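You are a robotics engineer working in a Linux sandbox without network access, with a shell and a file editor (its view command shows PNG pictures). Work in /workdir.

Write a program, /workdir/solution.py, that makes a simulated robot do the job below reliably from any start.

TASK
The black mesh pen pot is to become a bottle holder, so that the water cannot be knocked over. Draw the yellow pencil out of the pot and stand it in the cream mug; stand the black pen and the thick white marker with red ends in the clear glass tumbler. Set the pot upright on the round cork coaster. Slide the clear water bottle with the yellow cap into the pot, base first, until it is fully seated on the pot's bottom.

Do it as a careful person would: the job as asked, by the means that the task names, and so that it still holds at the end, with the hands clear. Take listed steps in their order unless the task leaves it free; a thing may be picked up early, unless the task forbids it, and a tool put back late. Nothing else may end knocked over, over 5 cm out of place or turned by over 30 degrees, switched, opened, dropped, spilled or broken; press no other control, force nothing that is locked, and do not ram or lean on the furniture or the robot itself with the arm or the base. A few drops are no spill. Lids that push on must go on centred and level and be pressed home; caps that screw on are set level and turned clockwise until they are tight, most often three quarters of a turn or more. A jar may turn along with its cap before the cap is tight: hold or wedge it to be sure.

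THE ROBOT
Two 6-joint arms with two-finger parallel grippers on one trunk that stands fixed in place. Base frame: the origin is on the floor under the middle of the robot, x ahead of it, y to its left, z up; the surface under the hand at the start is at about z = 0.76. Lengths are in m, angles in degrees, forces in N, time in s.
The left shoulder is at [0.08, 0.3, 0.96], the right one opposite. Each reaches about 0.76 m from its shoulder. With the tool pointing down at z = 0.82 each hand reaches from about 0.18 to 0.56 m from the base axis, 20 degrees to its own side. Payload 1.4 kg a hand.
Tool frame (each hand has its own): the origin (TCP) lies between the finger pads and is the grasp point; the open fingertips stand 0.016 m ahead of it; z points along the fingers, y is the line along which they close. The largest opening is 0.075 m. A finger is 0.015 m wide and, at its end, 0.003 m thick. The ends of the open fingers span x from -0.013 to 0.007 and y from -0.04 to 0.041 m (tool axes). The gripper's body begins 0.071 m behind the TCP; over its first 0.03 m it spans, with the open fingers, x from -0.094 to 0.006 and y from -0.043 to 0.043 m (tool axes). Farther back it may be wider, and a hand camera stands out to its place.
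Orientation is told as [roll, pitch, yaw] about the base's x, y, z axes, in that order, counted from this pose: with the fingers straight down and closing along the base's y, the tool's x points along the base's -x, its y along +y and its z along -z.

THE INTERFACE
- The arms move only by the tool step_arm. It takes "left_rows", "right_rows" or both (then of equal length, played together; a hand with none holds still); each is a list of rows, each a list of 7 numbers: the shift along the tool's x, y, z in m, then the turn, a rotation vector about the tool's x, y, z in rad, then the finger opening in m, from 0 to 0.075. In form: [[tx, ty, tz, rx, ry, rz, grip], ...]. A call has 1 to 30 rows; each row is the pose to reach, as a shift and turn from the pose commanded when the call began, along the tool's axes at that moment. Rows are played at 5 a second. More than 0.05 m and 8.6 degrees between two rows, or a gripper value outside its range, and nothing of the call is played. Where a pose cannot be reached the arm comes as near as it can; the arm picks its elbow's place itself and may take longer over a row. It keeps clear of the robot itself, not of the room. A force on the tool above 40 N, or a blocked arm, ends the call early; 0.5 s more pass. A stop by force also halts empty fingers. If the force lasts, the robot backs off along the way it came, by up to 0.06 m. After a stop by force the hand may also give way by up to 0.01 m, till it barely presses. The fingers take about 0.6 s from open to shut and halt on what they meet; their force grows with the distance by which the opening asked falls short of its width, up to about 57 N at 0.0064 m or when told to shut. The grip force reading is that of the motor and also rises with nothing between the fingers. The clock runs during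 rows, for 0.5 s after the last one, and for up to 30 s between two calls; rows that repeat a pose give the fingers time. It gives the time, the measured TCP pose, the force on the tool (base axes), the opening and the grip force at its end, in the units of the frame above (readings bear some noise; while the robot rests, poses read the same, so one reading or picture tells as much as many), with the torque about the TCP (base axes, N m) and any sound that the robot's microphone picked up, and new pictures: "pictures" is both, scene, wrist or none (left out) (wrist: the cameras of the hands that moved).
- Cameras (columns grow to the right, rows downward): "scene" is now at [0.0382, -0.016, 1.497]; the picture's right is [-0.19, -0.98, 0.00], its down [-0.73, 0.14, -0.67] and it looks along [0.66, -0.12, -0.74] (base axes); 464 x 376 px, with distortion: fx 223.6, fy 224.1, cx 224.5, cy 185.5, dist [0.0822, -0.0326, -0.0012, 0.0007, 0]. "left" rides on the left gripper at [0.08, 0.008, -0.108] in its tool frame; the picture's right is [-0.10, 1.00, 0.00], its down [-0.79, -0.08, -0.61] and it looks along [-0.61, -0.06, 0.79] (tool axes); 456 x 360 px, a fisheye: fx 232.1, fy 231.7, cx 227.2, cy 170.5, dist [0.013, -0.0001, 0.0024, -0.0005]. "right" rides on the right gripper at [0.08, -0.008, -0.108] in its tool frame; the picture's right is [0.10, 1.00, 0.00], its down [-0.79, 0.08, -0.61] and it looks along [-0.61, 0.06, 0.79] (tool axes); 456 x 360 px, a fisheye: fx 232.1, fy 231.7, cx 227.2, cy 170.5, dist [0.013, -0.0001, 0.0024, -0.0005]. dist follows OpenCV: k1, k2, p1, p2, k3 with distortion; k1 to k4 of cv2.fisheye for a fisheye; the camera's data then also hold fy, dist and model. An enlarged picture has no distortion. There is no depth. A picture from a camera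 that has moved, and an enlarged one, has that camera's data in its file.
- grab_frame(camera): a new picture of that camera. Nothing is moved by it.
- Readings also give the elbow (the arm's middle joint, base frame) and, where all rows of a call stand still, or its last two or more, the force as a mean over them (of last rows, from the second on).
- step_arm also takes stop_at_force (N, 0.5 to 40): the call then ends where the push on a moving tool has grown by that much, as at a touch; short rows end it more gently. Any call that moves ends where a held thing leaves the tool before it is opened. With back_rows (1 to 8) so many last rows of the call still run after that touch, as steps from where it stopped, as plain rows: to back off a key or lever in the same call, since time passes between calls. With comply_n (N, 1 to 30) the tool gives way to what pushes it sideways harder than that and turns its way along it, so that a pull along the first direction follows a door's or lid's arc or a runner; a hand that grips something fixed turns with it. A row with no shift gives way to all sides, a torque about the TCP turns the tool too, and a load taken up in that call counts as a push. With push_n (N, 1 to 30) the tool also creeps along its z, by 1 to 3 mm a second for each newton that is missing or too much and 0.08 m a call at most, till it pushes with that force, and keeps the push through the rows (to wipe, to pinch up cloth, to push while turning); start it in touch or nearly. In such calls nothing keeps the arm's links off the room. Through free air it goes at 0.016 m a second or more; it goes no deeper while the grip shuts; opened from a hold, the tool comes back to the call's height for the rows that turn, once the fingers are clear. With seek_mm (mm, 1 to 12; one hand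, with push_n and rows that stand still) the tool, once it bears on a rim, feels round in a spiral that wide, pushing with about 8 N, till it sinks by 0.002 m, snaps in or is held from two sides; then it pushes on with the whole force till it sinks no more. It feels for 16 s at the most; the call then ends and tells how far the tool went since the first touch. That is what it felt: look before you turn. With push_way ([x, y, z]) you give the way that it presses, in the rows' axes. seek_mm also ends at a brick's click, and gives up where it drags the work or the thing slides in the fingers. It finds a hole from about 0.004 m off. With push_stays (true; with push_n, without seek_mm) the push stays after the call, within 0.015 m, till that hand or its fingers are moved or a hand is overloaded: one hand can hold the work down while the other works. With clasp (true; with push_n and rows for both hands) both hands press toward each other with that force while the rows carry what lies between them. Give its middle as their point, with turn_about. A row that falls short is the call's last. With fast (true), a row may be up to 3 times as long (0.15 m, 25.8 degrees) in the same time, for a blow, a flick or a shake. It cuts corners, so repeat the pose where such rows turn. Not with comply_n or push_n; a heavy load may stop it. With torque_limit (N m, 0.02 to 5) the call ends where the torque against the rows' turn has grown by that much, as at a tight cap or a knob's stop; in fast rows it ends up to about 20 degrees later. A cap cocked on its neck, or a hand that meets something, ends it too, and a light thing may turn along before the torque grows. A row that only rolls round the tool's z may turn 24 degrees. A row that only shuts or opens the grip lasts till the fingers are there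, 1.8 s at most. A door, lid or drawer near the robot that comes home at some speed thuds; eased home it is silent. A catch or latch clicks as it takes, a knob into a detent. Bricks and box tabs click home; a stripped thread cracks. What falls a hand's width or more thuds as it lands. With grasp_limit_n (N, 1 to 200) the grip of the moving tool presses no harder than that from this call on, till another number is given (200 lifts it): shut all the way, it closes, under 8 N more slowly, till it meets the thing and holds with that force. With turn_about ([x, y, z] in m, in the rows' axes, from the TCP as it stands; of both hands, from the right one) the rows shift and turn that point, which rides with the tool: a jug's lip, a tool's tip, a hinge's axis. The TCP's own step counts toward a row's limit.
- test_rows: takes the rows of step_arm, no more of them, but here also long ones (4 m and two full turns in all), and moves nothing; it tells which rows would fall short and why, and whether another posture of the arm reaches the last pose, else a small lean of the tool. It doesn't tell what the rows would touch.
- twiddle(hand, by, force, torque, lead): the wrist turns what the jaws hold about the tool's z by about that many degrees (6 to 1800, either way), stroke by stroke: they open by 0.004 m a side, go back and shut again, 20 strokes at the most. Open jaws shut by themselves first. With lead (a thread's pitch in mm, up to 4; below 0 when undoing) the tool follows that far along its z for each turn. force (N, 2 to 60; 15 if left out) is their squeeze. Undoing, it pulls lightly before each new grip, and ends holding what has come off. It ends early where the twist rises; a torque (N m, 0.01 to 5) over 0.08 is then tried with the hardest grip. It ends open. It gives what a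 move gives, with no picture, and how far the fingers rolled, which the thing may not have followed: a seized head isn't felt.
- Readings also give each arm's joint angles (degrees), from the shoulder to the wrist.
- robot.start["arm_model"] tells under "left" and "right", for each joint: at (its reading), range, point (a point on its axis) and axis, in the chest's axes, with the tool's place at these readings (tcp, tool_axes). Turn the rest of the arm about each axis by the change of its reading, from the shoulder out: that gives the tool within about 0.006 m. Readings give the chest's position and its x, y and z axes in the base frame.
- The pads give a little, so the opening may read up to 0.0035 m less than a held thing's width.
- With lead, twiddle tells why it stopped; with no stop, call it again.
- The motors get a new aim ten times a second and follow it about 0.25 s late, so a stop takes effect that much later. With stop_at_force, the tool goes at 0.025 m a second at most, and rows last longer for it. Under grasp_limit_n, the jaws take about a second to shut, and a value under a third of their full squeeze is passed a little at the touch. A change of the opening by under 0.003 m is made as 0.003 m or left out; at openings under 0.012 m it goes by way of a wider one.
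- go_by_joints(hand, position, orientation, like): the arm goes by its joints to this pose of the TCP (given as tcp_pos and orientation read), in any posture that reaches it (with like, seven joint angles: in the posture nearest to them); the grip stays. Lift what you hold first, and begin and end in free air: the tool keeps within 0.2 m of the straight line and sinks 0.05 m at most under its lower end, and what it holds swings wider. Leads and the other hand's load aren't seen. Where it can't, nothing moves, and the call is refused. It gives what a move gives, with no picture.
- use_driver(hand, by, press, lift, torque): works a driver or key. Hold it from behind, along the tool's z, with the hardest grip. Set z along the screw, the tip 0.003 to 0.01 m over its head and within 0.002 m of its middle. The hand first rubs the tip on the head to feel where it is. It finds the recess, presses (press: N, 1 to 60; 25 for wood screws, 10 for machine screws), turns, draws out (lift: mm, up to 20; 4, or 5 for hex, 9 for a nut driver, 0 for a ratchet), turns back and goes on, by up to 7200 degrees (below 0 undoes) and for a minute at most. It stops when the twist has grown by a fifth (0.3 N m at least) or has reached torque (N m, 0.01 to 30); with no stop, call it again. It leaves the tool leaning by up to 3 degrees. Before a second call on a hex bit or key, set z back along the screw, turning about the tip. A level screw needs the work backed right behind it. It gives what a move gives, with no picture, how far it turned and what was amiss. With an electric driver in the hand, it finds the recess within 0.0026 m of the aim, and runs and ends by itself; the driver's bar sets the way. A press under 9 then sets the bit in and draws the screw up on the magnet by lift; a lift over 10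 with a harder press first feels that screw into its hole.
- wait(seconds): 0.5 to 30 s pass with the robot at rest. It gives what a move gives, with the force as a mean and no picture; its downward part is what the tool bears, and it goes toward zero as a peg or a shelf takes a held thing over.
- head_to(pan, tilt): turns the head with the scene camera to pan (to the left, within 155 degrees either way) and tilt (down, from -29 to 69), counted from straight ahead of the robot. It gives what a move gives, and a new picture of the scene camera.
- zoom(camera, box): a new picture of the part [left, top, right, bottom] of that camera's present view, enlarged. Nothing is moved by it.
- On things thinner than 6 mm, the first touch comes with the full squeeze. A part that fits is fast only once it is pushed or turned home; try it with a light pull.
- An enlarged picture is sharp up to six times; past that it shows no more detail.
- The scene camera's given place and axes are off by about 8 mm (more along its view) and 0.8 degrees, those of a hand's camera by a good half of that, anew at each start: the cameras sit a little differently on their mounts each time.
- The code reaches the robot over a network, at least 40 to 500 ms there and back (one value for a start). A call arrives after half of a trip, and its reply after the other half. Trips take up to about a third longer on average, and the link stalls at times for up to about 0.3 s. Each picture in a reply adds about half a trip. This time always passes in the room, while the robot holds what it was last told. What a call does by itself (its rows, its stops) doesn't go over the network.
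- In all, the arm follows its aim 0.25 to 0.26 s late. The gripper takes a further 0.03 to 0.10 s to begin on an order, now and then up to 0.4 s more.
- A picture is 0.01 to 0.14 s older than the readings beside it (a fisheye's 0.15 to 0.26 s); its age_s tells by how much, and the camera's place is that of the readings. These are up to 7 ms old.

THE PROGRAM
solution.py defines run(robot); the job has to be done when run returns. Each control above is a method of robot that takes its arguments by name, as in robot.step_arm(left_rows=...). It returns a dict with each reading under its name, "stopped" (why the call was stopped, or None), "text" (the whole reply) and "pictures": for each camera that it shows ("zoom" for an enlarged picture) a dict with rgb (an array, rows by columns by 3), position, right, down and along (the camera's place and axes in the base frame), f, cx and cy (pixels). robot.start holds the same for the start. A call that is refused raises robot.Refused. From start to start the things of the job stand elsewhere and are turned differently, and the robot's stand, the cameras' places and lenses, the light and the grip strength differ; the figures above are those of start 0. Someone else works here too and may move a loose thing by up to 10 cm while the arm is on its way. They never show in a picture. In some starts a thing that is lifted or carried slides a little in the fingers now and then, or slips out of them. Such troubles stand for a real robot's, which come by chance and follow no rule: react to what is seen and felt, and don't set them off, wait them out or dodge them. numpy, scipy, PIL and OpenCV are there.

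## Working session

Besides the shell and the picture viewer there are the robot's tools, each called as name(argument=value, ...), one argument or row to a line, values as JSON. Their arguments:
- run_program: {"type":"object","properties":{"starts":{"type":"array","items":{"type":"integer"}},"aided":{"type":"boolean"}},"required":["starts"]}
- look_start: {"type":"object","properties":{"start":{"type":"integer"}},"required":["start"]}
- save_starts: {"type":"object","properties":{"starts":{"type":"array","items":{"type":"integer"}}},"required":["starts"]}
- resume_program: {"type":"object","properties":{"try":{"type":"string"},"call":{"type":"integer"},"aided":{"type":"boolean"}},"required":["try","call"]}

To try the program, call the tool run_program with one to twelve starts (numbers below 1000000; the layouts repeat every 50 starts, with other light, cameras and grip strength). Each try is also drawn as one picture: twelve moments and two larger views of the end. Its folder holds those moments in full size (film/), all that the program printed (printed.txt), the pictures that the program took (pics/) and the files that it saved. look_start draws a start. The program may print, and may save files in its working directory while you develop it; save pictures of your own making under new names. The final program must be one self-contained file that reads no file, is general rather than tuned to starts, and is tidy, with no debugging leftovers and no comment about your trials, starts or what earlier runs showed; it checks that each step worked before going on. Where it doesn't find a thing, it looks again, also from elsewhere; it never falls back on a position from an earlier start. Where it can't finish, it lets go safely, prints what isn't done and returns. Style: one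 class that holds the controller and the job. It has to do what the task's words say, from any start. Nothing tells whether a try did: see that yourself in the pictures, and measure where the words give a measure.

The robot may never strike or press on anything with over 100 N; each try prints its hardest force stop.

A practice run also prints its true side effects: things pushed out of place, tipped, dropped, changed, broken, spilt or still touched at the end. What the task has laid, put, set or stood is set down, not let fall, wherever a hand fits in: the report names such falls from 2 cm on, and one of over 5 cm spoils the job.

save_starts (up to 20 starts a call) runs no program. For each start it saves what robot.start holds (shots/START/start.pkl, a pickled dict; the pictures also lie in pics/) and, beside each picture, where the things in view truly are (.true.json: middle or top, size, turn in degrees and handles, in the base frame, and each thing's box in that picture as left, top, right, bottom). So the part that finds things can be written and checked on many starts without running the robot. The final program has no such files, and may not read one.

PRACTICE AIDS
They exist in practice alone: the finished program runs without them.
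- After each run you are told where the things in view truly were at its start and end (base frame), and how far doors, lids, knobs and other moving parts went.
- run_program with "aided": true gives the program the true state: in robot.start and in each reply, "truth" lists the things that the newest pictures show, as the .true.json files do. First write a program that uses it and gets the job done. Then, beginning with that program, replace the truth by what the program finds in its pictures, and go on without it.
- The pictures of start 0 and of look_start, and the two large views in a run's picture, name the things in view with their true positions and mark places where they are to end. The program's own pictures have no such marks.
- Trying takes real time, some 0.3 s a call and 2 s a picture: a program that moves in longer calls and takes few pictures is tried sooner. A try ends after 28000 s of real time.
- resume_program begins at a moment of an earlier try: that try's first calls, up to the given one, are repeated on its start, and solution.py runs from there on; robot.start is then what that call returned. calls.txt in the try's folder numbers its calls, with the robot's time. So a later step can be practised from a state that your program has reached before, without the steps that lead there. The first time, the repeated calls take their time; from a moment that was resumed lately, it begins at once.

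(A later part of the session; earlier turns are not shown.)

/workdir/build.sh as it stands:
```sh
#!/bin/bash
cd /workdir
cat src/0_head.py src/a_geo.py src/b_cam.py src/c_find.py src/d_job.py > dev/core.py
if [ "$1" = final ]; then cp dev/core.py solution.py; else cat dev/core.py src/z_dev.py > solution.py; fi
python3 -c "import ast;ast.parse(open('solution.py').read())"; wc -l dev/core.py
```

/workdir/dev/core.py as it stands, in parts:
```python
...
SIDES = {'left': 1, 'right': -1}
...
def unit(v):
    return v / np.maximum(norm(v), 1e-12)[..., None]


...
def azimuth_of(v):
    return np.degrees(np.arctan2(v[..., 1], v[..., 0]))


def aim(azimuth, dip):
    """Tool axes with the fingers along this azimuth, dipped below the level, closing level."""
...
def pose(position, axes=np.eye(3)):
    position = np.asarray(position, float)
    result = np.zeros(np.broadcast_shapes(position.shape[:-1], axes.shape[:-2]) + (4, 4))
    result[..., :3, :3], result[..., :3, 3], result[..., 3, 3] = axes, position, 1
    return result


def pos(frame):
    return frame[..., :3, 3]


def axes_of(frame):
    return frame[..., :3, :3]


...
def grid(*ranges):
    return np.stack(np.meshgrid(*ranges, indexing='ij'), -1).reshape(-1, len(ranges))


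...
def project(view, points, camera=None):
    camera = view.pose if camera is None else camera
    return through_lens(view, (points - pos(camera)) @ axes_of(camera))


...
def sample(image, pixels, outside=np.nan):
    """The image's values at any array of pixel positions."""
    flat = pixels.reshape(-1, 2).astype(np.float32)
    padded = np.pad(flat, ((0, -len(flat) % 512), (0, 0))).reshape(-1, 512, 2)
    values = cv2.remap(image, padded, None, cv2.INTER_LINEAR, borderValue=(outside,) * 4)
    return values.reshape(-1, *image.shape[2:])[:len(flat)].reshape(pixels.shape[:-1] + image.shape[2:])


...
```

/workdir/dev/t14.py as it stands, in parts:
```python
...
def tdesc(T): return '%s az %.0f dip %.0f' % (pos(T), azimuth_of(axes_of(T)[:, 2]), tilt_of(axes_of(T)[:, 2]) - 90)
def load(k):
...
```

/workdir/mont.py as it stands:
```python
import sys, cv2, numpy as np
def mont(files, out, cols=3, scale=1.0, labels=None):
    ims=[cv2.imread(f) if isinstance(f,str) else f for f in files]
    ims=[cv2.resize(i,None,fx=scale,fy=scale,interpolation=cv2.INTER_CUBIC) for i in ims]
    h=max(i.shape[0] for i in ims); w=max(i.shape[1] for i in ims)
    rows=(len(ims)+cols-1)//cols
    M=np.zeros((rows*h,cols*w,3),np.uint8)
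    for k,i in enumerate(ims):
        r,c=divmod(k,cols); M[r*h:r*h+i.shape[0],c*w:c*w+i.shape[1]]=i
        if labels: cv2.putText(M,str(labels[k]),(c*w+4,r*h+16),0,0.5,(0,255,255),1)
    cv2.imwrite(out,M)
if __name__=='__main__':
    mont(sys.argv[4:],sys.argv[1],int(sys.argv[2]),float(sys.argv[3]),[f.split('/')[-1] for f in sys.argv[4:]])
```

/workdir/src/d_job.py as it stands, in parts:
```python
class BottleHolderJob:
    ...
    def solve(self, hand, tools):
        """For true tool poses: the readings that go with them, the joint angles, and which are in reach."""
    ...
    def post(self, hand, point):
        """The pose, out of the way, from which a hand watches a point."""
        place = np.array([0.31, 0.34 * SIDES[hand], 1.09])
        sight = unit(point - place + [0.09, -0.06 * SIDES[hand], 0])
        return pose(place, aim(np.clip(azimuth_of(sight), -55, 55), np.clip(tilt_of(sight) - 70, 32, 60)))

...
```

```bash
cd /workdir; cat src/z_dev.py; cat dev/show.py; cat dev/t14.py
```

```text
# ---- development logging
import pickle, time, traceback
np.set_printoptions(precision=1, suppress=True, linewidth=220)
DEV = open('dev.txt', 'w')
def dprint(*a): print(*a, file=DEV, flush=True)
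TRUE_NAMES = {'pen pot': 'pot', 'marker pen': 'marker', 'water bottle': 'bottle'}
def mmdeg(s): return np.r_[s[:3] * 1000, np.degrees(s[3:])]
class Spy:
    def __init__(s, r): s.r = r; s.start = r.start; s.Refused = r.Refused; s.n = 0; s.busy = (); s.truth = {}; s.t = 0; s.note(r.start); s.calls = []
    def note(s, rep):
        s.t = rep.get('t', s.t)
        for a in rep.get('truth') or []:
            n = TRUE_NAMES.get(a['name'], a['name'])
            if n in KINDS and 'size' in a and (n != 'pen' or abs(a['size'][0] - 0.142) < 0.0015 and a['size'][1] > 0.0105 and ('pen' in s.truth or a['centre'][2] > 0.8)) and not (n == 'pen' and a['centre'][0] > 0.7 and a['centre'][1] > 0.3):
                if n in s.truth and n not in s.busy and norm(np.subtract(a['centre'], s.truth[n]['centre'])) > 0.006:
                    dprint('   TRUE move', n, np.subtract(a['centre'], s.truth[n]['centre']) * 1000, 'tilt', a['tilt'], 'call', s.n)
                s.truth[n] = a
    def __getattr__(s, k):
        def f(**kw):
            rep = getattr(s.r, k)(**kw); s.n += 1; s.note(rep)
            s.calls.append((k, kw, {a: b for a, b in rep.items() if a not in ('pictures', 'truth')}))
            if k == 'step_arm' and ('short' in rep['text'] or rep['stopped'] or 'sound' in rep['text'].lower() or 'heard' in rep['text'].lower()): dprint('   TEXT', s.n, ' '.join(l for l in rep['text'].split('\n') if not l.startswith(('left_', 'right_', 'chest', 'head')))[:400])
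            return rep
        return f
def run(robot):
    spy = Spy(robot); job = BottleHolderJob(spy); log = []; t0 = time.time()
    def wrap(name, after):
        g = getattr(job, name)
        def f(*a, **k):
            r = g(*a, **k); after(r, *a); return r
        setattr(job, name, f)
    def say(*a): dprint('[%d %.0f/%.0fs]' % (spy.n, spy.t, time.time() - t0), *a)
    def desc(F): return '%s tilt %.0f' % ((pos(F) - TABLE * UP) * 1000, tilt_of(axes_of(F)[:, 2]))
    def tdesc(T): return '%s az %.0f dip %.0f' % (pos(T) * 1000, azimuth_of(axes_of(T)[:, 2]), tilt_of(axes_of(T)[:, 2]) - 90)
    def keep(tag, name, views, extra=None):
        log.append(Record(tag=tag, name=name, call=spy.n, things=dict(job.things), truth=dict(spy.truth), extra=extra, views=[id(v) for v in views]))
        for v in views: store[id(v)] = v
    store = {}; last = {}
    g_learn = job.learn
    def learn(h, v, reach):
        a = job.tool(h); ok = g_learn(h, v, reach); say('  learn', h, ok, mmdeg(step_between(a, job.tool(h)))); return ok
    job.learn = learn
    wrap('find_standing', lambda r, n, V, s: (say('  stand', n, desc(r[0]), 'q %.2f' % r[1], len(V)), keep('standing', n, V, r)))
    wrap('find_inside', lambda r, n, h, V: (say('  inside', n, h, desc(r[0]), 'q %.2f' % r[1], len(V)), keep('inside', n, V, (r, h))))
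    g_held = job.find_held
    def held(h, V):
        arm = job.arms[h]; a = arm.in_hand; r = g_held(h, V); say('  held', arm.held, 'q %.2f' % r, 'change', mmdeg(step_between(a, arm.in_hand)), desc(job.tool(h) @ arm.in_hand)); keep('held', arm.held, V, (job.tool(h), a, arm.in_hand)); return r
    job.find_held = held
    wrap('plan_grasp', lambda r, *a: say(' plan', r.name, r.hand, 'cost %.1f' % r.cost, tdesc(r.tool)))
    wrap('plan_place', lambda r, *a: say(' plan place', a, tdesc(r)))
    wrap('settle', lambda r, h, goal, *a: say('  settle', mmdeg(step_between(goal, job.tool(h))), 'lead', mmdeg(job.arms[h].lead)))
    def fingers(r, h, o, *a):
        say(' fingers', h, o, 'gap', job.arms[h].gap)
    wrap('set_fingers', fingers)
    g_pick = job.pick
    def pick(plan): spy.busy = (plan.name,); say('PICK', plan.name, plan.hand); g_pick(plan); say('LIFTED gap', job.arms[plan.hand].gap)
    job.pick = pick
    def stock(r): spy.busy = (); say('STOCK', job.undone())
    wrap('take_stock', stock)
    g_play = job.play; moves = []
    def play(h, c, **k):
        arm = job.arms[h]
        try: g_play(h, c, **k)
        finally: moves.append((h, c[-1], arm.reading, arm.joints, arm.held, arm.gap, spy.n))
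    job.play = play
    try: job.run()
    except Exception: dprint(traceback.format_exc()); print('EXC', traceback.format_exc().strip().split('\n')[-1])
    say('END')
    for v in store.values(): v.tones = None
    pickle.dump(dict(log=log, views=store, moves=moves, calls=spy.calls, start={k: v for k, v in robot.start.items() if k != 'pictures'}, desk=job.desk and job.desk.view, belief=job.belief, mounts={h: getattr(a, 'mount', None) for h, a in job.arms.items()}), open('log.pkl', 'wb'))
import sys,pickle; sys.path[:0]=['dev','.']
from core import *
from mont import mont
np.set_printoptions(precision=2,suppress=True,linewidth=200)
def load(run): return pickle.load(open(f'runs/{run}/log.pkl','rb'))
def draw(v,things,size=380):
    im=np.ascontiguousarray(v.rgb[...,::-1]).copy()
    if v.hidden is not None: im[v.hidden]=im[v.hidden]*0.7+np.array([70,0,0])
    k=size/im.shape[0]; im=cv2.resize(im,None,fx=k,fy=k,interpolation=cv2.INTER_AREA)
    for n,F in things.items():
        if n in PENS: P=np.array([[0,0,0],[0,0,length_of(n)]])
        else: P=np.vstack([(t[2]+t[3])/1000*heading(np.arange(0,360,20))+t[1]/1000*UP for t in KINDS[n].tubes[::2]]+[radius_of(n)*heading(np.arange(0,360,20))]*(n=='bottle'))
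        for u in (project(v,carry(F,P))+.5)*k-.5:
            if np.abs(u).max()<3000: cv2.circle(im,(int(u[0]*8),int(u[1]*8)),20 if n in PENS else 9,(255,255,0),-1,cv2.LINE_AA,3)
    return im
if __name__=='__main__':
    L=load(sys.argv[1]); ims=[]; lab=[]
    for c in map(int,sys.argv[2:]):
        E=[e for e in L['log'] if e.call==c]; e=E[-1]; T=dict(e.things)
        for x in E:
            if x.tag=='held': T[x.name]=x.extra[0]@x.extra[2]
        if e.tag!='held': T[e.name]=e.extra[0] if e.tag=='standing' else e.extra[0][0]
        for i in e.views: ims.append(draw(L['views'][i],T,int(__import__('os').environ.get('S',380)))); lab.append(c)
    mont(ims,'view/a.png',int(__import__('os').environ.get('C',3)),1,lab)
import sys,pickle,time,glob,json; sys.path[:0]=['dev','.']
from core import *
np.set_printoptions(precision=3,suppress=True,linewidth=200)
TN={'pen pot':'pot','marker pen':'marker','water bottle':'bottle'}
def tdesc(T): return '%s az %.0f dip %.0f' % (pos(T), azimuth_of(axes_of(T)[:, 2]), tilt_of(axes_of(T)[:, 2]) - 90)
def load(k):
    st=pickle.load(open(f'shots/{k}/start.pkl','rb')); job=BottleHolderJob(Record(start=st)); T={}
    for f in glob.glob(f'shots/{k}/pics/*.true.json'):
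        j=json.load(open(f)); j=j if isinstance(j,list) else j.get('things',j)
        for t in j: T[TN.get(t['name'],t['name'])]=t
    for n in STANDING[1:]:
        c=np.array(T[n]['centre']); c[2]=TABLE
        if n=='mug': c-=0.019*heading(T[n]['yaw'])
        job.things[n]=pose(c)
    job.things['stand']=pose([0.8,0.04,TABLE])
    for n in PENS:
        c=np.array(T[n]['centre']); a=unit(UP+(0.1 if n=='pencil' else 0.02)*unit((c-pos(job.things['pot']))*[1,1,0])); job.things[n]=upright(c-a*length_of(n)/2,a)
    return job
if __name__=='__main__':
  for k in map(int,sys.argv[1:]):
    job=load(k); print('start',k)
    while job.undone():
        step=job.undone()[0]; t0=time.time()
        plans=[job.plan_pick(n,h,SIDES) for n,h in step.items()]; p=min(plans,key=lambda p:p.cost)
        arm=job.arms[p.hand]; arm.in_hand=np.linalg.inv(p.tool)@job.things.pop(p.name); arm.held=p.name
        try: g=job.plan_place(p.hand,step[p.name])
        except RuntimeError as e: print(e,p.cost); break
        job.things[p.name]=g@arm.in_hand; arm.held=None
        print(' ',p.name,p.hand,[round(float(q.cost),1) for q in plans],tdesc(p.tool),'->',tdesc(g),'%.1fs'%(time.time()-t0))
```

```bash
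cd /workdir; cat > dev/t15.py <<'E'
from t14 import *
job=load(0)
print(np.degrees(job.arms['right'].chain.limits), np.degrees(job.arms['left'].chain.limits))
for hand,s in SIDES.items():
  for place in [(0.31,0.34,1.09),(0.30,0.38,1.08),(0.33,0.40,1.08)]:
    print(hand,place)
    for dip in (25,32,40,48,60):
        T=np.array([pose([place[0],place[1]*s,place[2]],aim(-az*s,dip)) for az in range(-10,71,10)])
        r,j,ok=job.solve(hand,T); print(dip,ok.astype(int))
  print(tdesc(job.post(hand,np.array([0.55,0.05,0.85]))))
E
python3 dev/t15.py; cat runs/009_start0/dev.txt | tail -30
```

```text
[[-148.  173.]
 [ -88.  118.]
 [   2.  175.]
 [ -88.   88.]
 [   2.  178.]
 [-118.  118.]] [[-148.  173.]
 [ -88.  118.]
 [   2.  175.]
 [ -88.   88.]
 [   2.  178.]
 [-118.  118.]]
left (0.31, 0.34, 1.09)
25 [1 1 1 1 1 1 0 0 0]
32 [1 1 1 1 1 1 0 0 0]
40 [1 1 1 1 1 1 0 0 0]
48 [1 1 1 1 1 1 0 0 0]
60 [1 1 1 1 1 1 0 0 0]
left (0.3, 0.38, 1.08)
25 [1 1 1 1 1 0 0 0 0]
32 [1 1 1 1 1 1 0 0 0]
40 [1 1 1 1 1 1 0 0 0]
48 [1 1 1 1 1 1 0 0 0]
60 [1 1 1 1 1 0 0 0 0]
left (0.33, 0.4, 1.08)
25 [1 1 1 1 1 1 0 0 0]
32 [1 1 1 1 1 1 0 0 0]
40 [1 1 1 1 1 1 0 0 0]
48 [1 1 1 1 1 1 0 0 0]
60 [1 1 1 1 1 0 0 0 0]
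[0.31 0.34 1.09] az -47 dip 47
right (0.31, 0.34, 1.09)
25 [1 1 1 1 1 1 0 0 0]
32 [1 1 1 1 1 1 0 0 0]
40 [1 1 1 1 1 1 0 0 0]
48 [1 1 1 1 1 1 0 0 0]
60 [1 1 1 1 1 1 0 0 0]
right (0.3, 0.38, 1.08)
25 [1 1 1 1 1 0 0 0 0]
32 [1 1 1 1 1 1 0 0 0]
40 [1 1 1 1 1 1 0 0 0]
48 [1 1 1 1 1 1 0 0 0]
60 [1 1 1 1 1 0 0 0 0]
right (0.33, 0.4, 1.08)
25 [1 1 1 1 1 1 0 0 0]
32 [1 1 1 1 1 1 0 0 0]
40 [1 1 1 1 1 1 0 0 0]
48 [1 1 1 1 1 1 0 0 0]
60 [1 1 1 1 1 0 0 0 0]
[ 0.31 -0.34  1.09] az 54 dip 43
[25 30/62s]   learn left True [-8.1  2.3 -1.2  0.1  0.5  0. ]
[25 30/62s]   learn right True [-1.6  0.6  9.7  0.9 -3.6 -0.4]
[25 30/63s]   learn left True [-1.1  0.6  0.6  0.3  0.2 -0. ]
[25 30/63s]   learn right True [ 0.3  0.6 -1.  -0.1 -0.1 -0.2]
[25 30/64s]   learn left True [-0.8  1.4  0.6  0.4 -0.1  0.1]
[25 30/64s]   learn right True [-1.5 -0.5 -1.6  0.1  0.3 -0.1]
[25 30/65s]   learn left True [ 0.2  0.4 -0.3  0.1  0.2  0.2]
[25 30/65s]   learn right True [-0.7 -0.9  0.4 -0.2  0.2 -0. ]
Traceback (most recent call last):
  File "solution.py", line 1257, in run
    try: job.run()
         ~~~~~~~^^
  File "solution.py", line 1181, in run
    self.take_stock()
    ~~~~~~~~~~~~~~~^^
  File "solution.py", line 1221, in f
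    r = g(*a, **k); after(r, *a); return r
  File "solution.py", line 1041, in take_stock
    self.travel(hand, self.post(hand, middle))
    ~~~~~~~~~~~^^^^^^^^^^^^^^^^^^^^^^^^^^^^^^^
  File "solution.py", line 812, in travel
    raise RuntimeError(f'no free way for the {hand} arm')
RuntimeError: no free way for the right arm

[26 43/72s] END
```

```bash
cd /workdir; python3 - <<'E'
import re
s=open('src/d_job.py').read()
s=s.replace("place = np.array([0.31, 0.34 * SIDES[hand], 1.09])","place = np.array([0.32, 0.32 * SIDES[hand], 1.09])")
s=s.replace("np.clip(azimuth_of(sight), -55, 55)","np.clip(azimuth_of(sight), -38, 38)")
open('src/d_job.py','w').write(s)
E
./build.sh; cat > dev/t15.py <<'E'
from t14 import *
job=load(0)
for hand,s in SIDES.items():
    T=np.array([job.post(hand,np.array([x,y,z])) for x,y,z in grid((0.4,0.55,0.7),(-0.4,-0.2,0,0.2,0.4),(0.76,0.9))])
    r,j,ok=job.solve(hand,T); print(ok.astype(int), np.degrees(j).min(0), np.degrees(j).max(0))
E
python3 dev/t15.py
```

```text
1189 dev/core.py
[1 1 1 1 1 1 1 1 1 1 1 1 1 1 1 1 1 1 1 1 1 1 1 1 1 1 1 1 1 1] [-28.949 -32.069  89.021  51.567  38.708 -51.228] [ -3.906  -9.941 112.534  80.553  91.401   2.434]
[1 1 1 1 1 1 1 1 1 1 1 1 1 1 1 1 1 1 1 1 1 1 1 1 1 1 1 1 1 1] [-29.012 -32.069  89.012  51.564  38.671 -51.314] [ -3.946  -9.936 112.538  80.577  91.379   2.397]
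```

run_program(
  starts=[1],
  aided=true,
)

```text
start 1: the program ran to its end; ended at 286 s after 193 calls; force stops 0; side effects: none; picture: runs/010_start1/film.png
truly, at the start (base frame, m): pencil middle [0.492, 0.098, 0.849], turned -145.0 degrees; mug middle [0.458, 0.309, 0.807], turned -110.0 degrees; marker pen middle [0.452, 0.089, 0.831], turned 80.0 degrees; tumbler middle [0.659, 0.132, 0.806], turned 33.0 degrees; pen middle [0.465, 0.108, 0.835], turned -90.0 degrees; pen pot middle [0.466, 0.08, 0.809], turned -26.0 degrees; coaster middle [0.609, -0.024, 0.763], turned -102.0 degrees; water bottle middle [0.586, -0.176, 0.866], turned -36.0 degrees; lid middle [0.586, -0.176, 0.97], turned -36.0 degrees; backtick key middle [0.49, -0.521, 0.792], slid to -0.0 (shut 0.0, open 0.004); tab key middle [0.473, -0.53, 0.79], slid to -0.0 (shut 0.0, open 0.004); control key middle [0.417, -0.539, 0.785], slid to -0.0 (shut 0.0, open 0.004); escape key middle [0.514, -0.516, 0.795], slid to -0.0 (shut 0.0, open 0.004); caps lock key middle [0.455, -0.536, 0.788], slid to -0.0 (shut 0.0, open 0.004); shift key middle [0.437, -0.545, 0.787], slid to -0.0 (shut 0.0, open 0.004); one key middle [0.494, -0.54, 0.792], slid to -0.0 (shut 0.0, open 0.004)
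truly, at the end (base frame, m): pencil middle [0.453, 0.298, 0.85], turned 48.0 degrees; mug middle [0.458, 0.309, 0.807], turned -110.0 degrees; marker pen middle [0.647, 0.115, 0.837], turned 50.0 degrees; tumbler middle [0.659, 0.132, 0.806], turned 33.0 degrees; pen middle [0.637, 0.155, 0.843], turned -44.0 degrees; pen pot middle [0.466, 0.081, 0.809], turned -26.0 degrees; coaster middle [0.609, -0.024, 0.763], turned -102.0 degrees; water bottle middle [0.586, -0.176, 0.866], turned -36.0 degrees; lid middle [0.586, -0.176, 0.97], turned -36.0 degrees; control key middle [0.417, -0.539, 0.785], slid to -0.0 (shut 0.0, open 0.004); caps lock key middle [0.455, -0.536, 0.788], slid to -0.0 (shut 0.0, open 0.004); shift key middle [0.437, -0.545, 0.787], slid to -0.0 (shut 0.0, open 0.004); tab key middle [0.473, -0.53, 0.79], slid to -0.0 (shut 0.0, open 0.004); backtick key middle [0.49, -0.521, 0.792], slid to -0.0 (shut 0.0, open 0.004); meta key middle [0.422, -0.562, 0.785], slid to -0.0 (shut 0.0, open 0.004); escape key middle [0.514, -0.516, 0.795], slid to -0.0 (shut 0.0, open 0.004)
truly, parts that move: backtick key slides from 0 (shut) to 4 (open) mm: -0 at the start, -0 to -0 on the way, -0 at the end; tab key slides from 0 (shut) to 4 (open) mm: -0 at the start, -0 to -0 on the way, -0 at the end; control key slides from 0 (shut) to 4 (open) mm: -0 at the start, -0 to -0 on the way, -0 at the end; escape key slides from 0 (shut) to 4 (open) mm: -0 at the start, -0 to -0 on the way, -0 at the end; caps lock key slides from 0 (shut) to 4 (open) mm: -0 at the start, -0 to -0 on the way, -0 at the end; shift key slides from 0 (shut) to 4 (open) mm: -0 at the start, -0 to -0 on the way, -0 at the end; one key slides from 0 (shut) to 4 (open) mm: -0 at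 the start, -0 to -0 on the way, -0 at the end; function one key slides from 0 (shut) to 4 (open) mm: -0 at the start, -0 to -0 on the way, -0 at the end
EXC RuntimeError: the pen was not found
```

```bash
cd /workdir; cat runs/010_start1/dev.txt | cut -c1-200
```

```text
[25 27/52s]   learn left True [-0.9  0.9  1.7  0.9 -1.3 -0.3]
[25 27/52s]   learn right True [-1.1  2.1 -3.3  1.   2.7 -0.6]
[25 27/53s]   learn left True [-2.8  0.9  0.6  0.5 -0.   0.4]
[25 27/53s]   learn right True [-1.1 -0.1  1.  -0.4  0.1 -0.2]
[25 27/54s]   learn left True [-0.3  1.9  2.4  0.2 -0.3  0.2]
[25 27/54s]   learn right True [-1.  -1.8 -0.9 -0.1 -0.1 -0.2]
[25 27/54s]   learn left True [ 0.2 -0.6 -0.6  0.1  0.2  0.1]
[25 27/55s]   learn right True [-0.2 -1.1  2.3 -0.2  0.  -0.1]
[33 40/72s]   stand stand [804.7  88.9   0. ] tilt 0 q 1.78 1
[33 40/73s]   stand coaster [610.  -22.5   0. ] tilt 0 q 1.61 1
[33 40/73s]   stand mug [465.  327.5   0. ] tilt 0 q 1.80 1
[33 40/73s]   stand pot [465.  80.   0.] tilt 0 q 1.42 1
[33 40/74s]   stand bottle [ 589.5 -175.6    0. ] tilt 0 q 1.84 1
[33 40/74s]   stand tumbler [660.  132.5   0. ] tilt 0 q 1.29 1
[34 40/78s]   learn left True [ 0.   1.3 -0.  -0.   0.1  0. ]
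[36 40/83s]   learn right True [-0.9 -1.3  0.2  0.   0.1 -0.1]
[37 40/84s]   inside pencil pot [483.5  93.1   3.9] tilt 8 q 2.89 3
[37 40/85s]   inside pencil mug [457.5 333.   11. ] tilt 21 q 0.41 3
[37 40/85s]   inside pencil tumbler [656.9 130.4  16.6] tilt 25 q 0.42 3
[37 40/85s]   inside marker pot [453.8  91.5   3.5] tilt 1 q 2.26 3
[37 40/85s]   inside marker mug [464.9 309.9   8.5] tilt 9 q 0.27 3
[37 40/85s]   inside marker tumbler [658.1 107.3  13.2] tilt 8 q 0.30 3
[37 40/85s]   inside pen pot [464.  106.8   6.1] tilt 3 q 1.49 3
[37 40/85s]   inside pen mug [497.5 326.3  14.9] tilt 37 q 0.89 3
[37 40/86s]   inside pen tumbler [668.1 111.6  16. ] tilt 33 q 0.17 3
[37 40/86s] STOCK [{'pencil': 'mug'}, {'pen': 'tumbler', 'marker': 'tumbler'}, {'pot': 'coaster'}, {'bottle': 'pot'}]
[37 40/87s]  plan pencil left cost 1.0 [496.7 104.8 906.8] az -22 dip 47
[37 40/88s]  plan pencil right cost 2.3 [498.2 101.3 906.9] az 66 dip 29
[37 40/88s] PICK pencil left
[39 56/94s]  fingers left 0.03 gap 0.0301
[41 60/98s]   settle [ 0.6 -0.8  1.1 -0.3 -0.1 -0.1] lead [ 5.7 -2.   1.4 -0.1 -0.5  0.2]
[42 60/101s]   learn left True [ 0.2  0.7 -0.1  0.2 -0.1  0.2]
[44 60/104s]   learn right True [-0.2 -1.4 -0.2 -0.1  0.  -0.2]
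[46 60/107s]   stand pot [466.4  81.5   0. ] tilt 0 q 1.47 3
[46 60/107s]   inside pencil pot [483.4  92.6   4.3] tilt 8 q 2.49 3
[46 60/108s]   inside marker pot [451.5  90.9   3.4] tilt 1 q 2.28 3
[46 60/108s]   inside pen pot [485.8 107.6   2.8] tilt 12 q 1.65 3
[46 60/108s]  plan pencil left cost 1.0 [496.4 104.7 907.2] az -22 dip 47
[51 72/115s]   settle [-0.3 -0.1 -3.7  0.1  0.3 -0. ] lead [-0.7 -0.   2.8 -0.2 -0.4  0.2]
[53 76/119s]   settle [-1.  -0.5  1.4 -0.  -0.1 -0. ] lead [-0.1  1.  -4.3  0.1  0.3  0.2]
[54 78/121s]  fingers left 0.0 gap 0.0065
[55 81/127s] LIFTED gap 0.0065
[56 83/129s]  plan place ('left', 'mug') [461.3 292.7 916.4] az -8 dip 44
[58 88/138s]   settle [ 0.6  0.7 -1.6  0.1  0.2  0.1] lead [-0.5  2.8  1.3  0.1 -0.5 -0. ]
[59 88/140s]   learn left True [-1.1 -1.4  0.4 -0.2  0.1 -0.2]
[61 88/145s]   learn right True [-0.2  1.4 -0.7  0.1  0.   0.3]
[63 88/148s]   stand mug [465.  327.5   0. ] tilt 0 q 1.80 3
[63 88/149s]   held pencil q 3.31 change [ 8.6  0.2  6.4 -0.1  0.3  0.3] [463.  315.6  94.3] tilt 9
[63 88/149s]  plan place ('left', 'mug') [461.6 291.6 927.1] az -8 dip 44
[64 94/152s]   settle [-0.6  0.8 -0.4  0.3  0.1 -0.2] lead [-0.5  2.8  1.3  0.1 -0.5 -0. ]
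[66 99/159s]   settle [ 0.4  0.8  1.3 -0.1 -0.2  0. ] lead [-1.6  1.5 -3.7 -0.2  0.   0.1]
[68 102/165s]  fingers left 0.03 gap 0.0295
[77 109/178s]   stand stand [804.7  88.9   0. ] tilt 0 q 1.78 1
[77 109/179s]   stand coaster [610.  -22.5   0. ] tilt 0 q 1.61 1
[77 109/179s]   stand mug [465.  327.5   0. ] tilt 0 q 1.76 1
[77 109/180s]   stand pot [467.   79.6   0. ] tilt 0 q 1.48 1
[77 109/180s]   stand bottle [ 589.5 -175.5    0. ] tilt 0 q 1.83 1
[77 109/180s]   stand tumbler [660.  132.5   0. ] tilt 0 q 1.28 1
[78 109/184s]   learn left True [ 0.9  1.1 -0.6  0.1 -0.   0.1]
[81 109/189s]   inside pencil pot [488.9 100.8   3.6] tilt 27 q 0.45 3
[81 109/190s]   inside pencil mug [472.7 316.3   9.4] tilt 17 q 2.06 3
[81 109/190s]   inside pencil tumbler [656.7 129.3  16.1] tilt 26 q 0.45 3
[81 109/190s]   inside marker pot [453.5  91.5   3.3] tilt 0 q 2.23 3
[81 109/190s]   inside marker mug [489.8 314.9   9.6] tilt 17 q 0.37 3
[81 109/190s]   inside marker tumbler [658.4 107.2  12.7] tilt 8 q 0.30 3
[81 109/190s]   inside pen pot [483.2 109.2   5.1] tilt 10 q 1.42 3
[81 109/190s]   inside pen mug [492.7 333.4  12.6] tilt 35 q 0.93 3
[81 109/191s]   inside pen tumbler [655.9 155.6  14.8] tilt 28 q 0.20 3
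[81 109/191s] STOCK [{'pen': 'tumbler', 'marker': 'tumbler'}, {'pot': 'coaster'}, {'bottle': 'pot'}]
[81 109/191s]  plan pen left cost 9.4 [464.4 119.2 884.4] az -91 dip 52
[81 109/192s]  plan pen right cost 12.8 [461.8 109.5 884.2] az 66 dip 30
[81 109/193s]  plan marker left cost 7.5 [454.4  93.8 882.3] az -96 dip 52
[81 109/194s]  plan marker right cost 3.7 [452.4  88.4 882.3] az 56 dip 32
[81 109/194s] PICK marker right
[83 126/202s]  fingers right 0.031 gap 0.0301
[86 133/209s]   settle [ 0.4  1.5  1.2  0.1 -0.5 -0.2] lead [-1.1  0.3 -5.5  0.   0.2 -0.2]
[87 133/211s]   learn left True [-0.2  0.9 -0.5 -0.1 -0.   0.1]
[89 133/215s]   learn right True [ 3.  -0.4 -1.  -0.3 -0.  -0.1]
[91 133/218s]   stand pot [466.7  81.3   0. ] tilt 0 q 1.66 3
[91 133/219s]   inside marker pot [454.6  89.7   5.1] tilt 2 q 2.27 3
[91 133/219s]   inside pen pot [464.5 100.    0.4] tilt 6 q 1.41 3
[91 133/219s]  plan marker right cost 3.6 [453.   90.6 884.2] az 55 dip 33
[96 144/226s]   settle [ 1.5  0.8  0.8  0.2 -0.2 -0.1] lead [ 0.3 -1.  -0.4 -0.4  0.1  0.2]
[98 148/229s]   settle [-0.2 -0.5  0.6 -0.3  0.   0.1] lead [ 1.4  2.   0.4  0.2 -0.3  0.2]
[99 150/232s]  fingers right 0.0 gap 0.0158
[100 153/238s] LIFTED gap 0.0158
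[101 155/240s]  plan place ('right', 'tumbler') [639.9 112.6 898.6] az 40 dip 23
[102 159/246s]   settle [-1.2  2.7  0.1  0.  -0.3  0.6] lead [ 0.7  1.   0.2  0.1 -0.2  0.1]
[103 159/248s]   learn left True [-0.1 -0.8  0.2  0.  -0.  -0.2]
[105 159/252s]   learn right True [-4.1  1.4 -1.3 -0.   0.1  0.5]
[107 159/256s]   stand tumbler [662.5 132.5   0. ] tilt 0 q 1.20 3
[107 159/256s]   held marker q 2.19 change [ 2.6 -0.6  3.9  0.2 -0.8 -0.7] [651.1 132.2 107.9] tilt 10
[107 159/256s]  plan place ('right', 'tumbler') [637.  105.9 896.5] az 41 dip 12
[112 170/270s]   settle [-1.2  1.2 -1.9  0.1  0.1  0.1] lead [-1.6 -1.6 16.   1.1 -1.2 -0.1]
[116 178/281s]   settle [0.6 0.6 0.4 0.1 0.1 0.1] lead [ 1.1 -0.9 -1.2 -0.1  0.1 -0.2]
[118 181/287s]  fingers right 0.031 gap 0.0307
[127 190/301s]   stand stand [805.7  87.7   0. ] tilt 0 q 1.71 1
[127 190/301s]   stand coaster [610.  -22.4   0. ] tilt 0 q 1.61 1
[127 190/302s]   stand mug [465.  327.5   0. ] tilt 0 q 1.76 1
[127 190/302s]   stand pot [465.  80.   0.] tilt 0 q 1.36 1
[127 190/303s]   stand bottle [ 589.4 -175.5    0. ] tilt 0 q 1.84 1
[127 190/303s]   stand tumbler [660.  132.5   0. ] tilt 0 q 1.54 1
[128 190/306s]   learn left True [-0.2  0.2 -0.1  0.   0.1  0. ]
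[130 190/310s]   learn right True [ 0.6 -0.9  0.7  0.  -0.1 -0.3]
[131 190/313s]   inside pencil pot [483.3  98.7   4.7] tilt 19 q 0.21 3
[131 190/313s]   inside pencil mug [472.6 315.9   8.4] tilt 17 q 2.06 3
[131 190/313s]   inside pencil tumbler [684.3 158.3  11.7] tilt 36 q 0.57 3
[131 190/313s]   inside marker pot [475.6  93.7   5.4] tilt 5 q 0.44 3
[131 190/313s]   inside marker mug [488.7 316.    9.3] tilt 16 q 0.40 3
[131 190/314s]   inside marker tumbler [666.6 136.8  15.3] tilt 24 q 2.13 3
[131 190/314s]   inside pen pot [466.5 101.   -0.1] tilt 6 q 1.94 3
[131 190/314s]   inside pen mug [493.6 336.8  13.8] tilt 37 q 1.27 3
[131 190/314s]   inside pen tumbler [646.2 148.4  14.6] tilt 24 q 0.18 3
[131 190/314s] STOCK [{'pen': 'tumbler'}, {'pot': 'coaster'}, {'bottle': 'pot'}]
[131 190/315s]  plan pen left cost 28.4 [461.8 114.1 880.1] az -26 dip 19
[131 190/316s]  plan pen right cost 29.1 [462.8 110.4 880.5] az 55 dip 16
[131 190/316s] PICK pen left
[133 205/322s]  fingers left 0.023 gap 0.0236
[135 210/328s]   settle [ 0.  -0.6 -1.3  0.1  0.   0. ] lead [-1.7  2.4 -1.8  0.1  0.3  0.1]
[136 210/330s]   learn left True [ 0.1 -1.   0.5  0.2 -0.1  0.1]
[138 210/335s]   learn right True [ 0.3 -1.2  0.2  0.  -0.  -0.2]
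[140 210/339s]   stand pot [466.7  81.6   0. ] tilt 0 q 1.53 3
[140 210/339s]   inside pen pot [465.8 104.2   7.2] tilt 4 q 2.37 3
[140 210/339s]  plan pen left cost 27.9 [463.3 114.3 887.8] az -25 dip 20
[145 221/348s]   settle [ 1.2 -0.   1.1 -0.1 -0.3 -0.1] lead [ 1.   0.6 -1.3  0.1  0.   0.1]
[147 225/351s]   settle [ 0.1 -0.1 -0.1  0.1  0.1 -0.2] lead [ 1.9 -0.9  0.4 -0.1 -0.5  0.2]
[148 227/353s]  fingers left 0.0 gap 0.0102
[149 230/358s] LIFTED gap 0.0102
[150 232/360s]  plan place ('left', 'tumbler') [636.4 155.1 897.9] az -17 dip 14
[152 236/368s]   settle [ 0.9  0.2  2.6  0.  -0.3  0. ] lead [ 2.4  1.7 -2.4 -0.2 -0.4  0.4]
[153 236/370s]   learn left True [-0.5 -0.7 -0.2 -0.1  0.1 -0.2]
[155 236/374s]   learn right True [-0.   0.8 -0.8  0.   0.   0.1]
[157 236/377s]   stand tumbler [660.  132.5   0. ] tilt 0 q 2.15 3
[157 236/377s]   inside marker tumbler [663.8 136.6  14.4] tilt 23 q 2.19 3
[157 236/378s]   held pen q 2.29 change [29.6 -3.2 15.2  0.5 -1.7 -1.3] [657.9 133.   83.4] tilt 11
[157 236/378s]  plan place ('left', 'tumbler') [634.  157.6 931. ] az -17 dip 16
[162 247/387s]   settle [-0.3  0.1  3.5 -0.1 -0.3  0. ] lead [ 0.1  0.3  6.9  0.  -1.1 -0.1]
[163 247/389s]   learn left True [ 0.1  0.5 -0.1 -0.   0.   0.2]
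[167 247/396s]   stand tumbler [660.  132.5   0. ] tilt 0 q 2.02 3
[167 247/396s]   inside marker tumbler [664.7 135.8  16.6] tilt 23 q 2.24 3
[167 247/396s]   held pen q 2.00 change [31.7 -0.5 17.5  0.5 -2.5  0.3] [659.5 137.1  81.4] tilt 12
[167 247/397s]  plan place ('left', 'tumbler') [634.6 160.  967.2] az -17 dip 18
[169 254/401s]   settle [-0.3 -0.7  0.2  0.   0.1 -0.1] lead [ 0.2  0.8  6.   0.  -0.3  0.1]
[170 254/403s]   learn left True [ 0.  -0.2  0.1 -0.   0.  -0.1]
[174 254/410s]   stand tumbler [660.  132.5   0. ] tilt 0 q 2.03 3
[174 254/411s]   inside marker tumbler [664.8 135.9  16.3] tilt 23 q 2.25 3
[174 254/411s]   held pen q 2.10 change [-3.3 -0.2  0.2  0.1 -0.8 -0.2] [651.8 139.9 116.4] tilt 10
[174 254/411s]  plan place ('left', 'tumbler') [635.9 159.  964.5] az -16 dip 19
[177 262/417s]   settle [-0.5 -0.   0.4  0.  -0.1 -0. ] lead [ 1.1  0.2 -5.3  0.1  0.2  0.1]
[178 265/421s]   settle [ 0.3 -0.7  1.1  0.1 -0.  -0. ] lead [ 1.1  0.2 -5.3  0.1  0.2  0.1]
[180 269/426s]  fingers left 0.023 gap 0.0229
[189 277/440s]   stand stand [805.7  87.6   0. ] tilt 0 q 1.72 1
[189 277/440s]   stand coaster [610.  -22.5   0. ] tilt 0 q 1.61 1
[189 277/440s]   stand mug [465.  327.5   0. ] tilt 0 q 1.76 1
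[189 277/441s]   stand pot [465.   82.5   0. ] tilt 0 q 1.43 1
[189 277/442s]   stand bottle [ 589.5 -175.5    0. ] tilt 0 q 1.84 1
[189 277/442s]   stand tumbler [660.  132.5   0. ] tilt 0 q 0.94 1
[190 277/447s]   learn left True [ 0.5  0.7 -0.1 -0.  -0.1  0.1]
[192 277/451s]   learn right True [-0.3  0.2 -0.1  0.   0.1  0. ]
[193 277/453s]   inside pencil pot [493.6  91.    2.7] tilt 13 q 0.17 3
[193 277/453s]   inside pencil mug [472.2 317.7  10.1] tilt 18 q 2.01 3
[193 277/453s]   inside marker pot [471.7 106.6   2.9] tilt 16 q 0.27 3
[193 277/453s]   inside marker mug [489.8 315.4   9.2] tilt 17 q 0.37 3
[193 277/454s]   inside pen pot [496.8  83.    2.8] tilt 31 q 0.48 3
[193 277/454s]   inside pen mug [491.4 327.7  10.6] tilt 33 q 0.83 3
[193 277/454s] STOCK [{'pen': 'tumbler', 'marker': 'tumbler'}, {'pot': 'coaster'}, {'bottle': 'pot'}]
Traceback (most recent call last):
  File "solution.py", line 1257, in run
    try: job.run()
         ~~~~~~~^^
  File "solution.py", line 1185, in run
    self.do(self.undone()[0])
    ~~~~~~~^^^^^^^^^^^^^^^^^^
  File "solution.py", line 1170, in do
    raise RuntimeError(f'the {missing[0]} was not found')
RuntimeError: the pen was not found

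[193 277/454s] END
```

View /workdir/runs/010_start1/film.png

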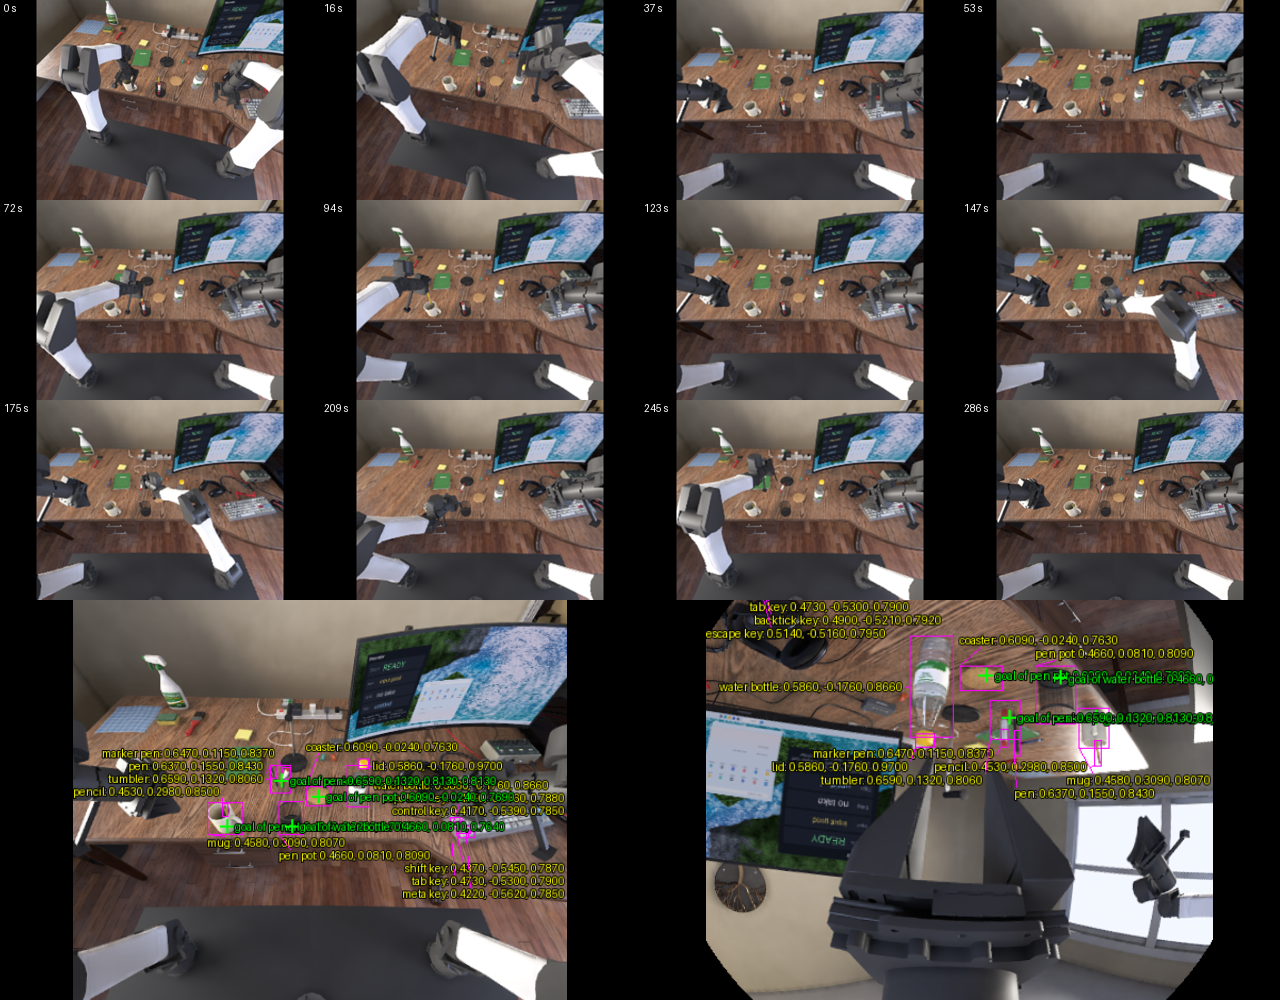

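```bash
cd /workdir; S=420 python3 dev/show.py 010_start1 157 167 174
```

```text
(no output)
```

View /workdir/view/a.png

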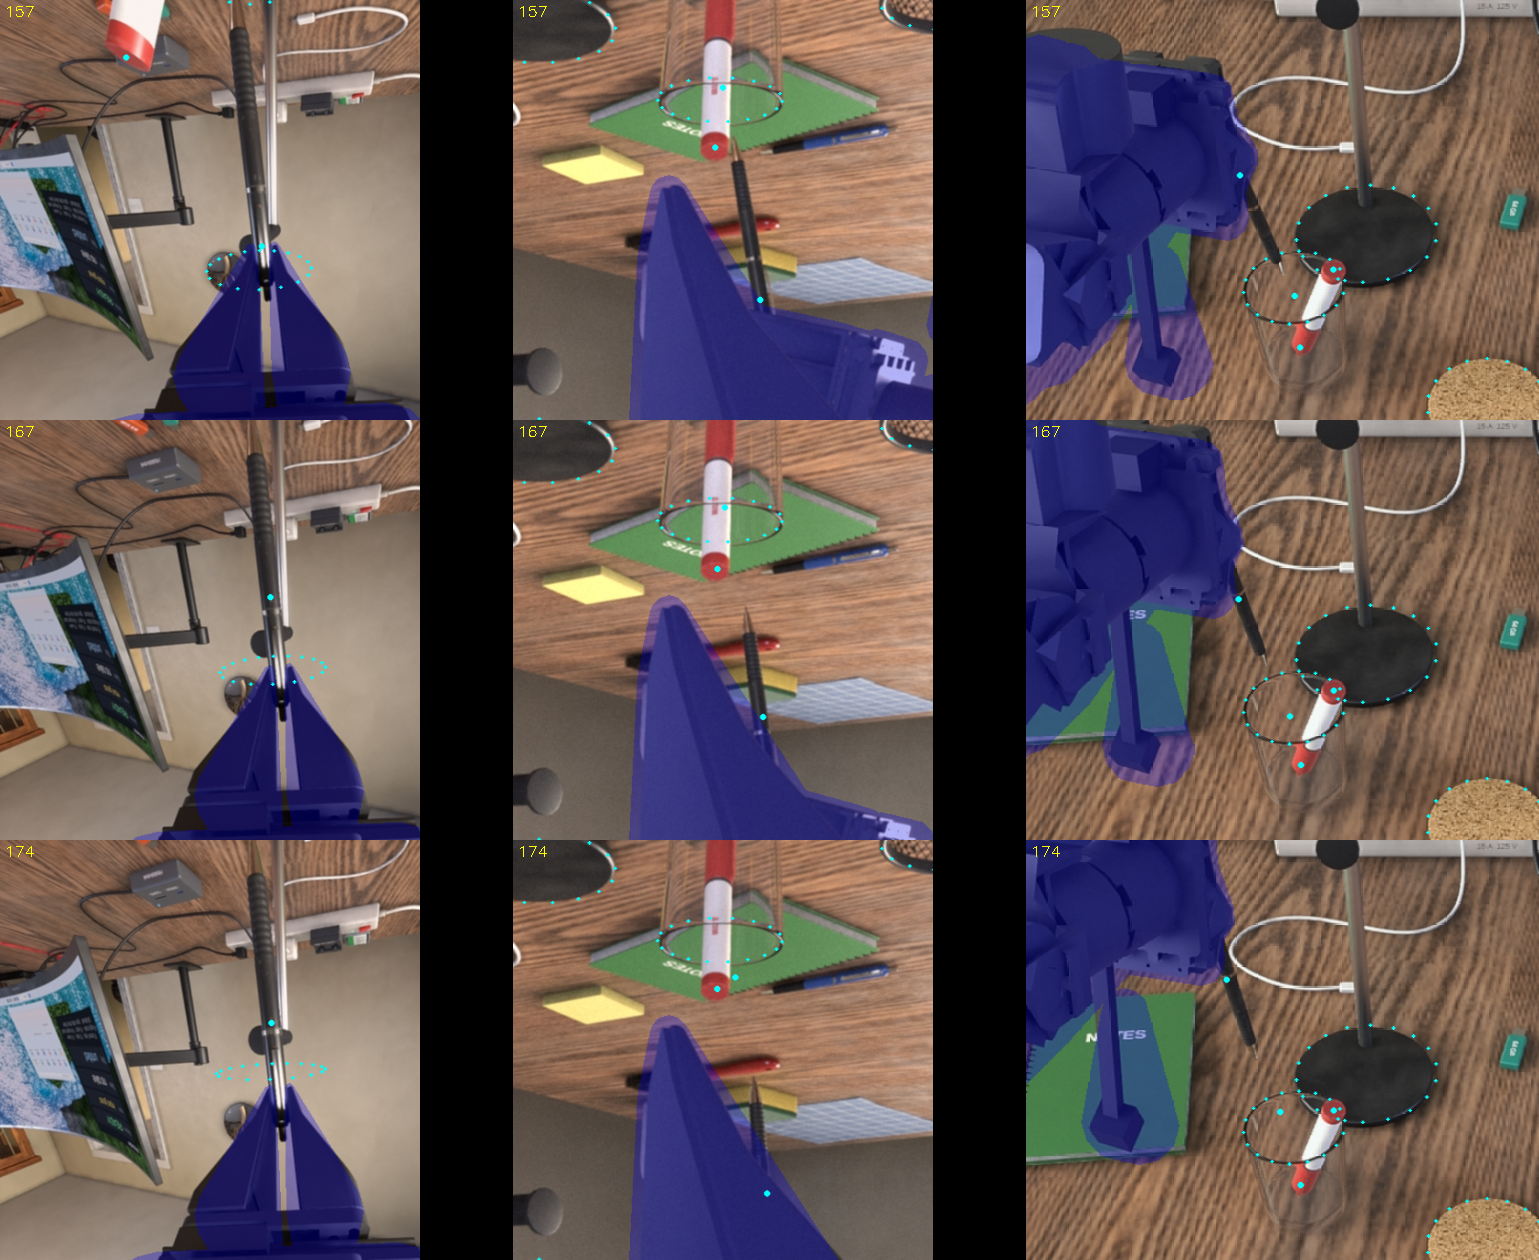

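```bash
cd /workdir; cat > dev/strip.py <<'E'
from show import *
def strip(v,F,lo=-25,hi=170,half=22,k=4):
    axis=axes_of(F)[:,2]; side=unit(np.cross(axis,pos(v.pose)-pos(F)))
    h=np.arange(hi,lo,-1/k)/1000; s=np.arange(-half,half,1/k)/1000
    P=pos(F)+h[:,None,None]*axis+s[None,:,None]*side
    im=np.ascontiguousarray(sample(v.rgb.astype(np.float32),project(v,P),0).astype(np.uint8)[...,::-1])
    for z in range(lo//10*10+10,hi,10):
        y=int((hi-z)*k); cv2.line(im,(0,y),(14 if z%50==0 else 6,y),(0,255,255),1)
    return im
if __name__=='__main__':
    L=load('010_start1'); ims=[]; lab=[]
    for e in L['log']:
        if e.name=='pen' and (e.tag=='held' and e.call==157 or e.tag=='inside' and e.extra[1]=='pot' and e.call in (131,140)):
            F=e.extra[0]@e.extra[1] if e.tag=='held' else e.extra[0][0]
            print(e.call,pos(F)+0.071*axes_of(F)[:,2],e.truth['pen'])
            for i in e.views: ims.append(strip(L['views'][i],F)); lab.append(e.call)
    mont(ims,'view/a.png',9,1,lab)
E
python3 dev/strip.py
```

```text
131 [0.47 0.11 0.83] {'name': 'pen', 'centre': [0.465, 0.108, 0.835], 'size': [0.142, 0.012, 0.01], 'yaw': -90.0, 'tilt': 91, 'foot_top_z': [0.763, 0.906]}
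140 [0.47 0.11 0.84] {'name': 'pen', 'centre': [0.465, 0.108, 0.835], 'size': [0.142, 0.012, 0.01], 'yaw': -90.0, 'tilt': 91, 'foot_top_z': [0.763, 0.906]}
157 [0.64 0.15 0.95] {'name': 'pen', 'centre': [0.641, 0.147, 0.942], 'size': [0.142, 0.012, 0.01], 'yaw': -44.0, 'tilt': 92, 'foot_top_z': [0.871, 1.013]}
```

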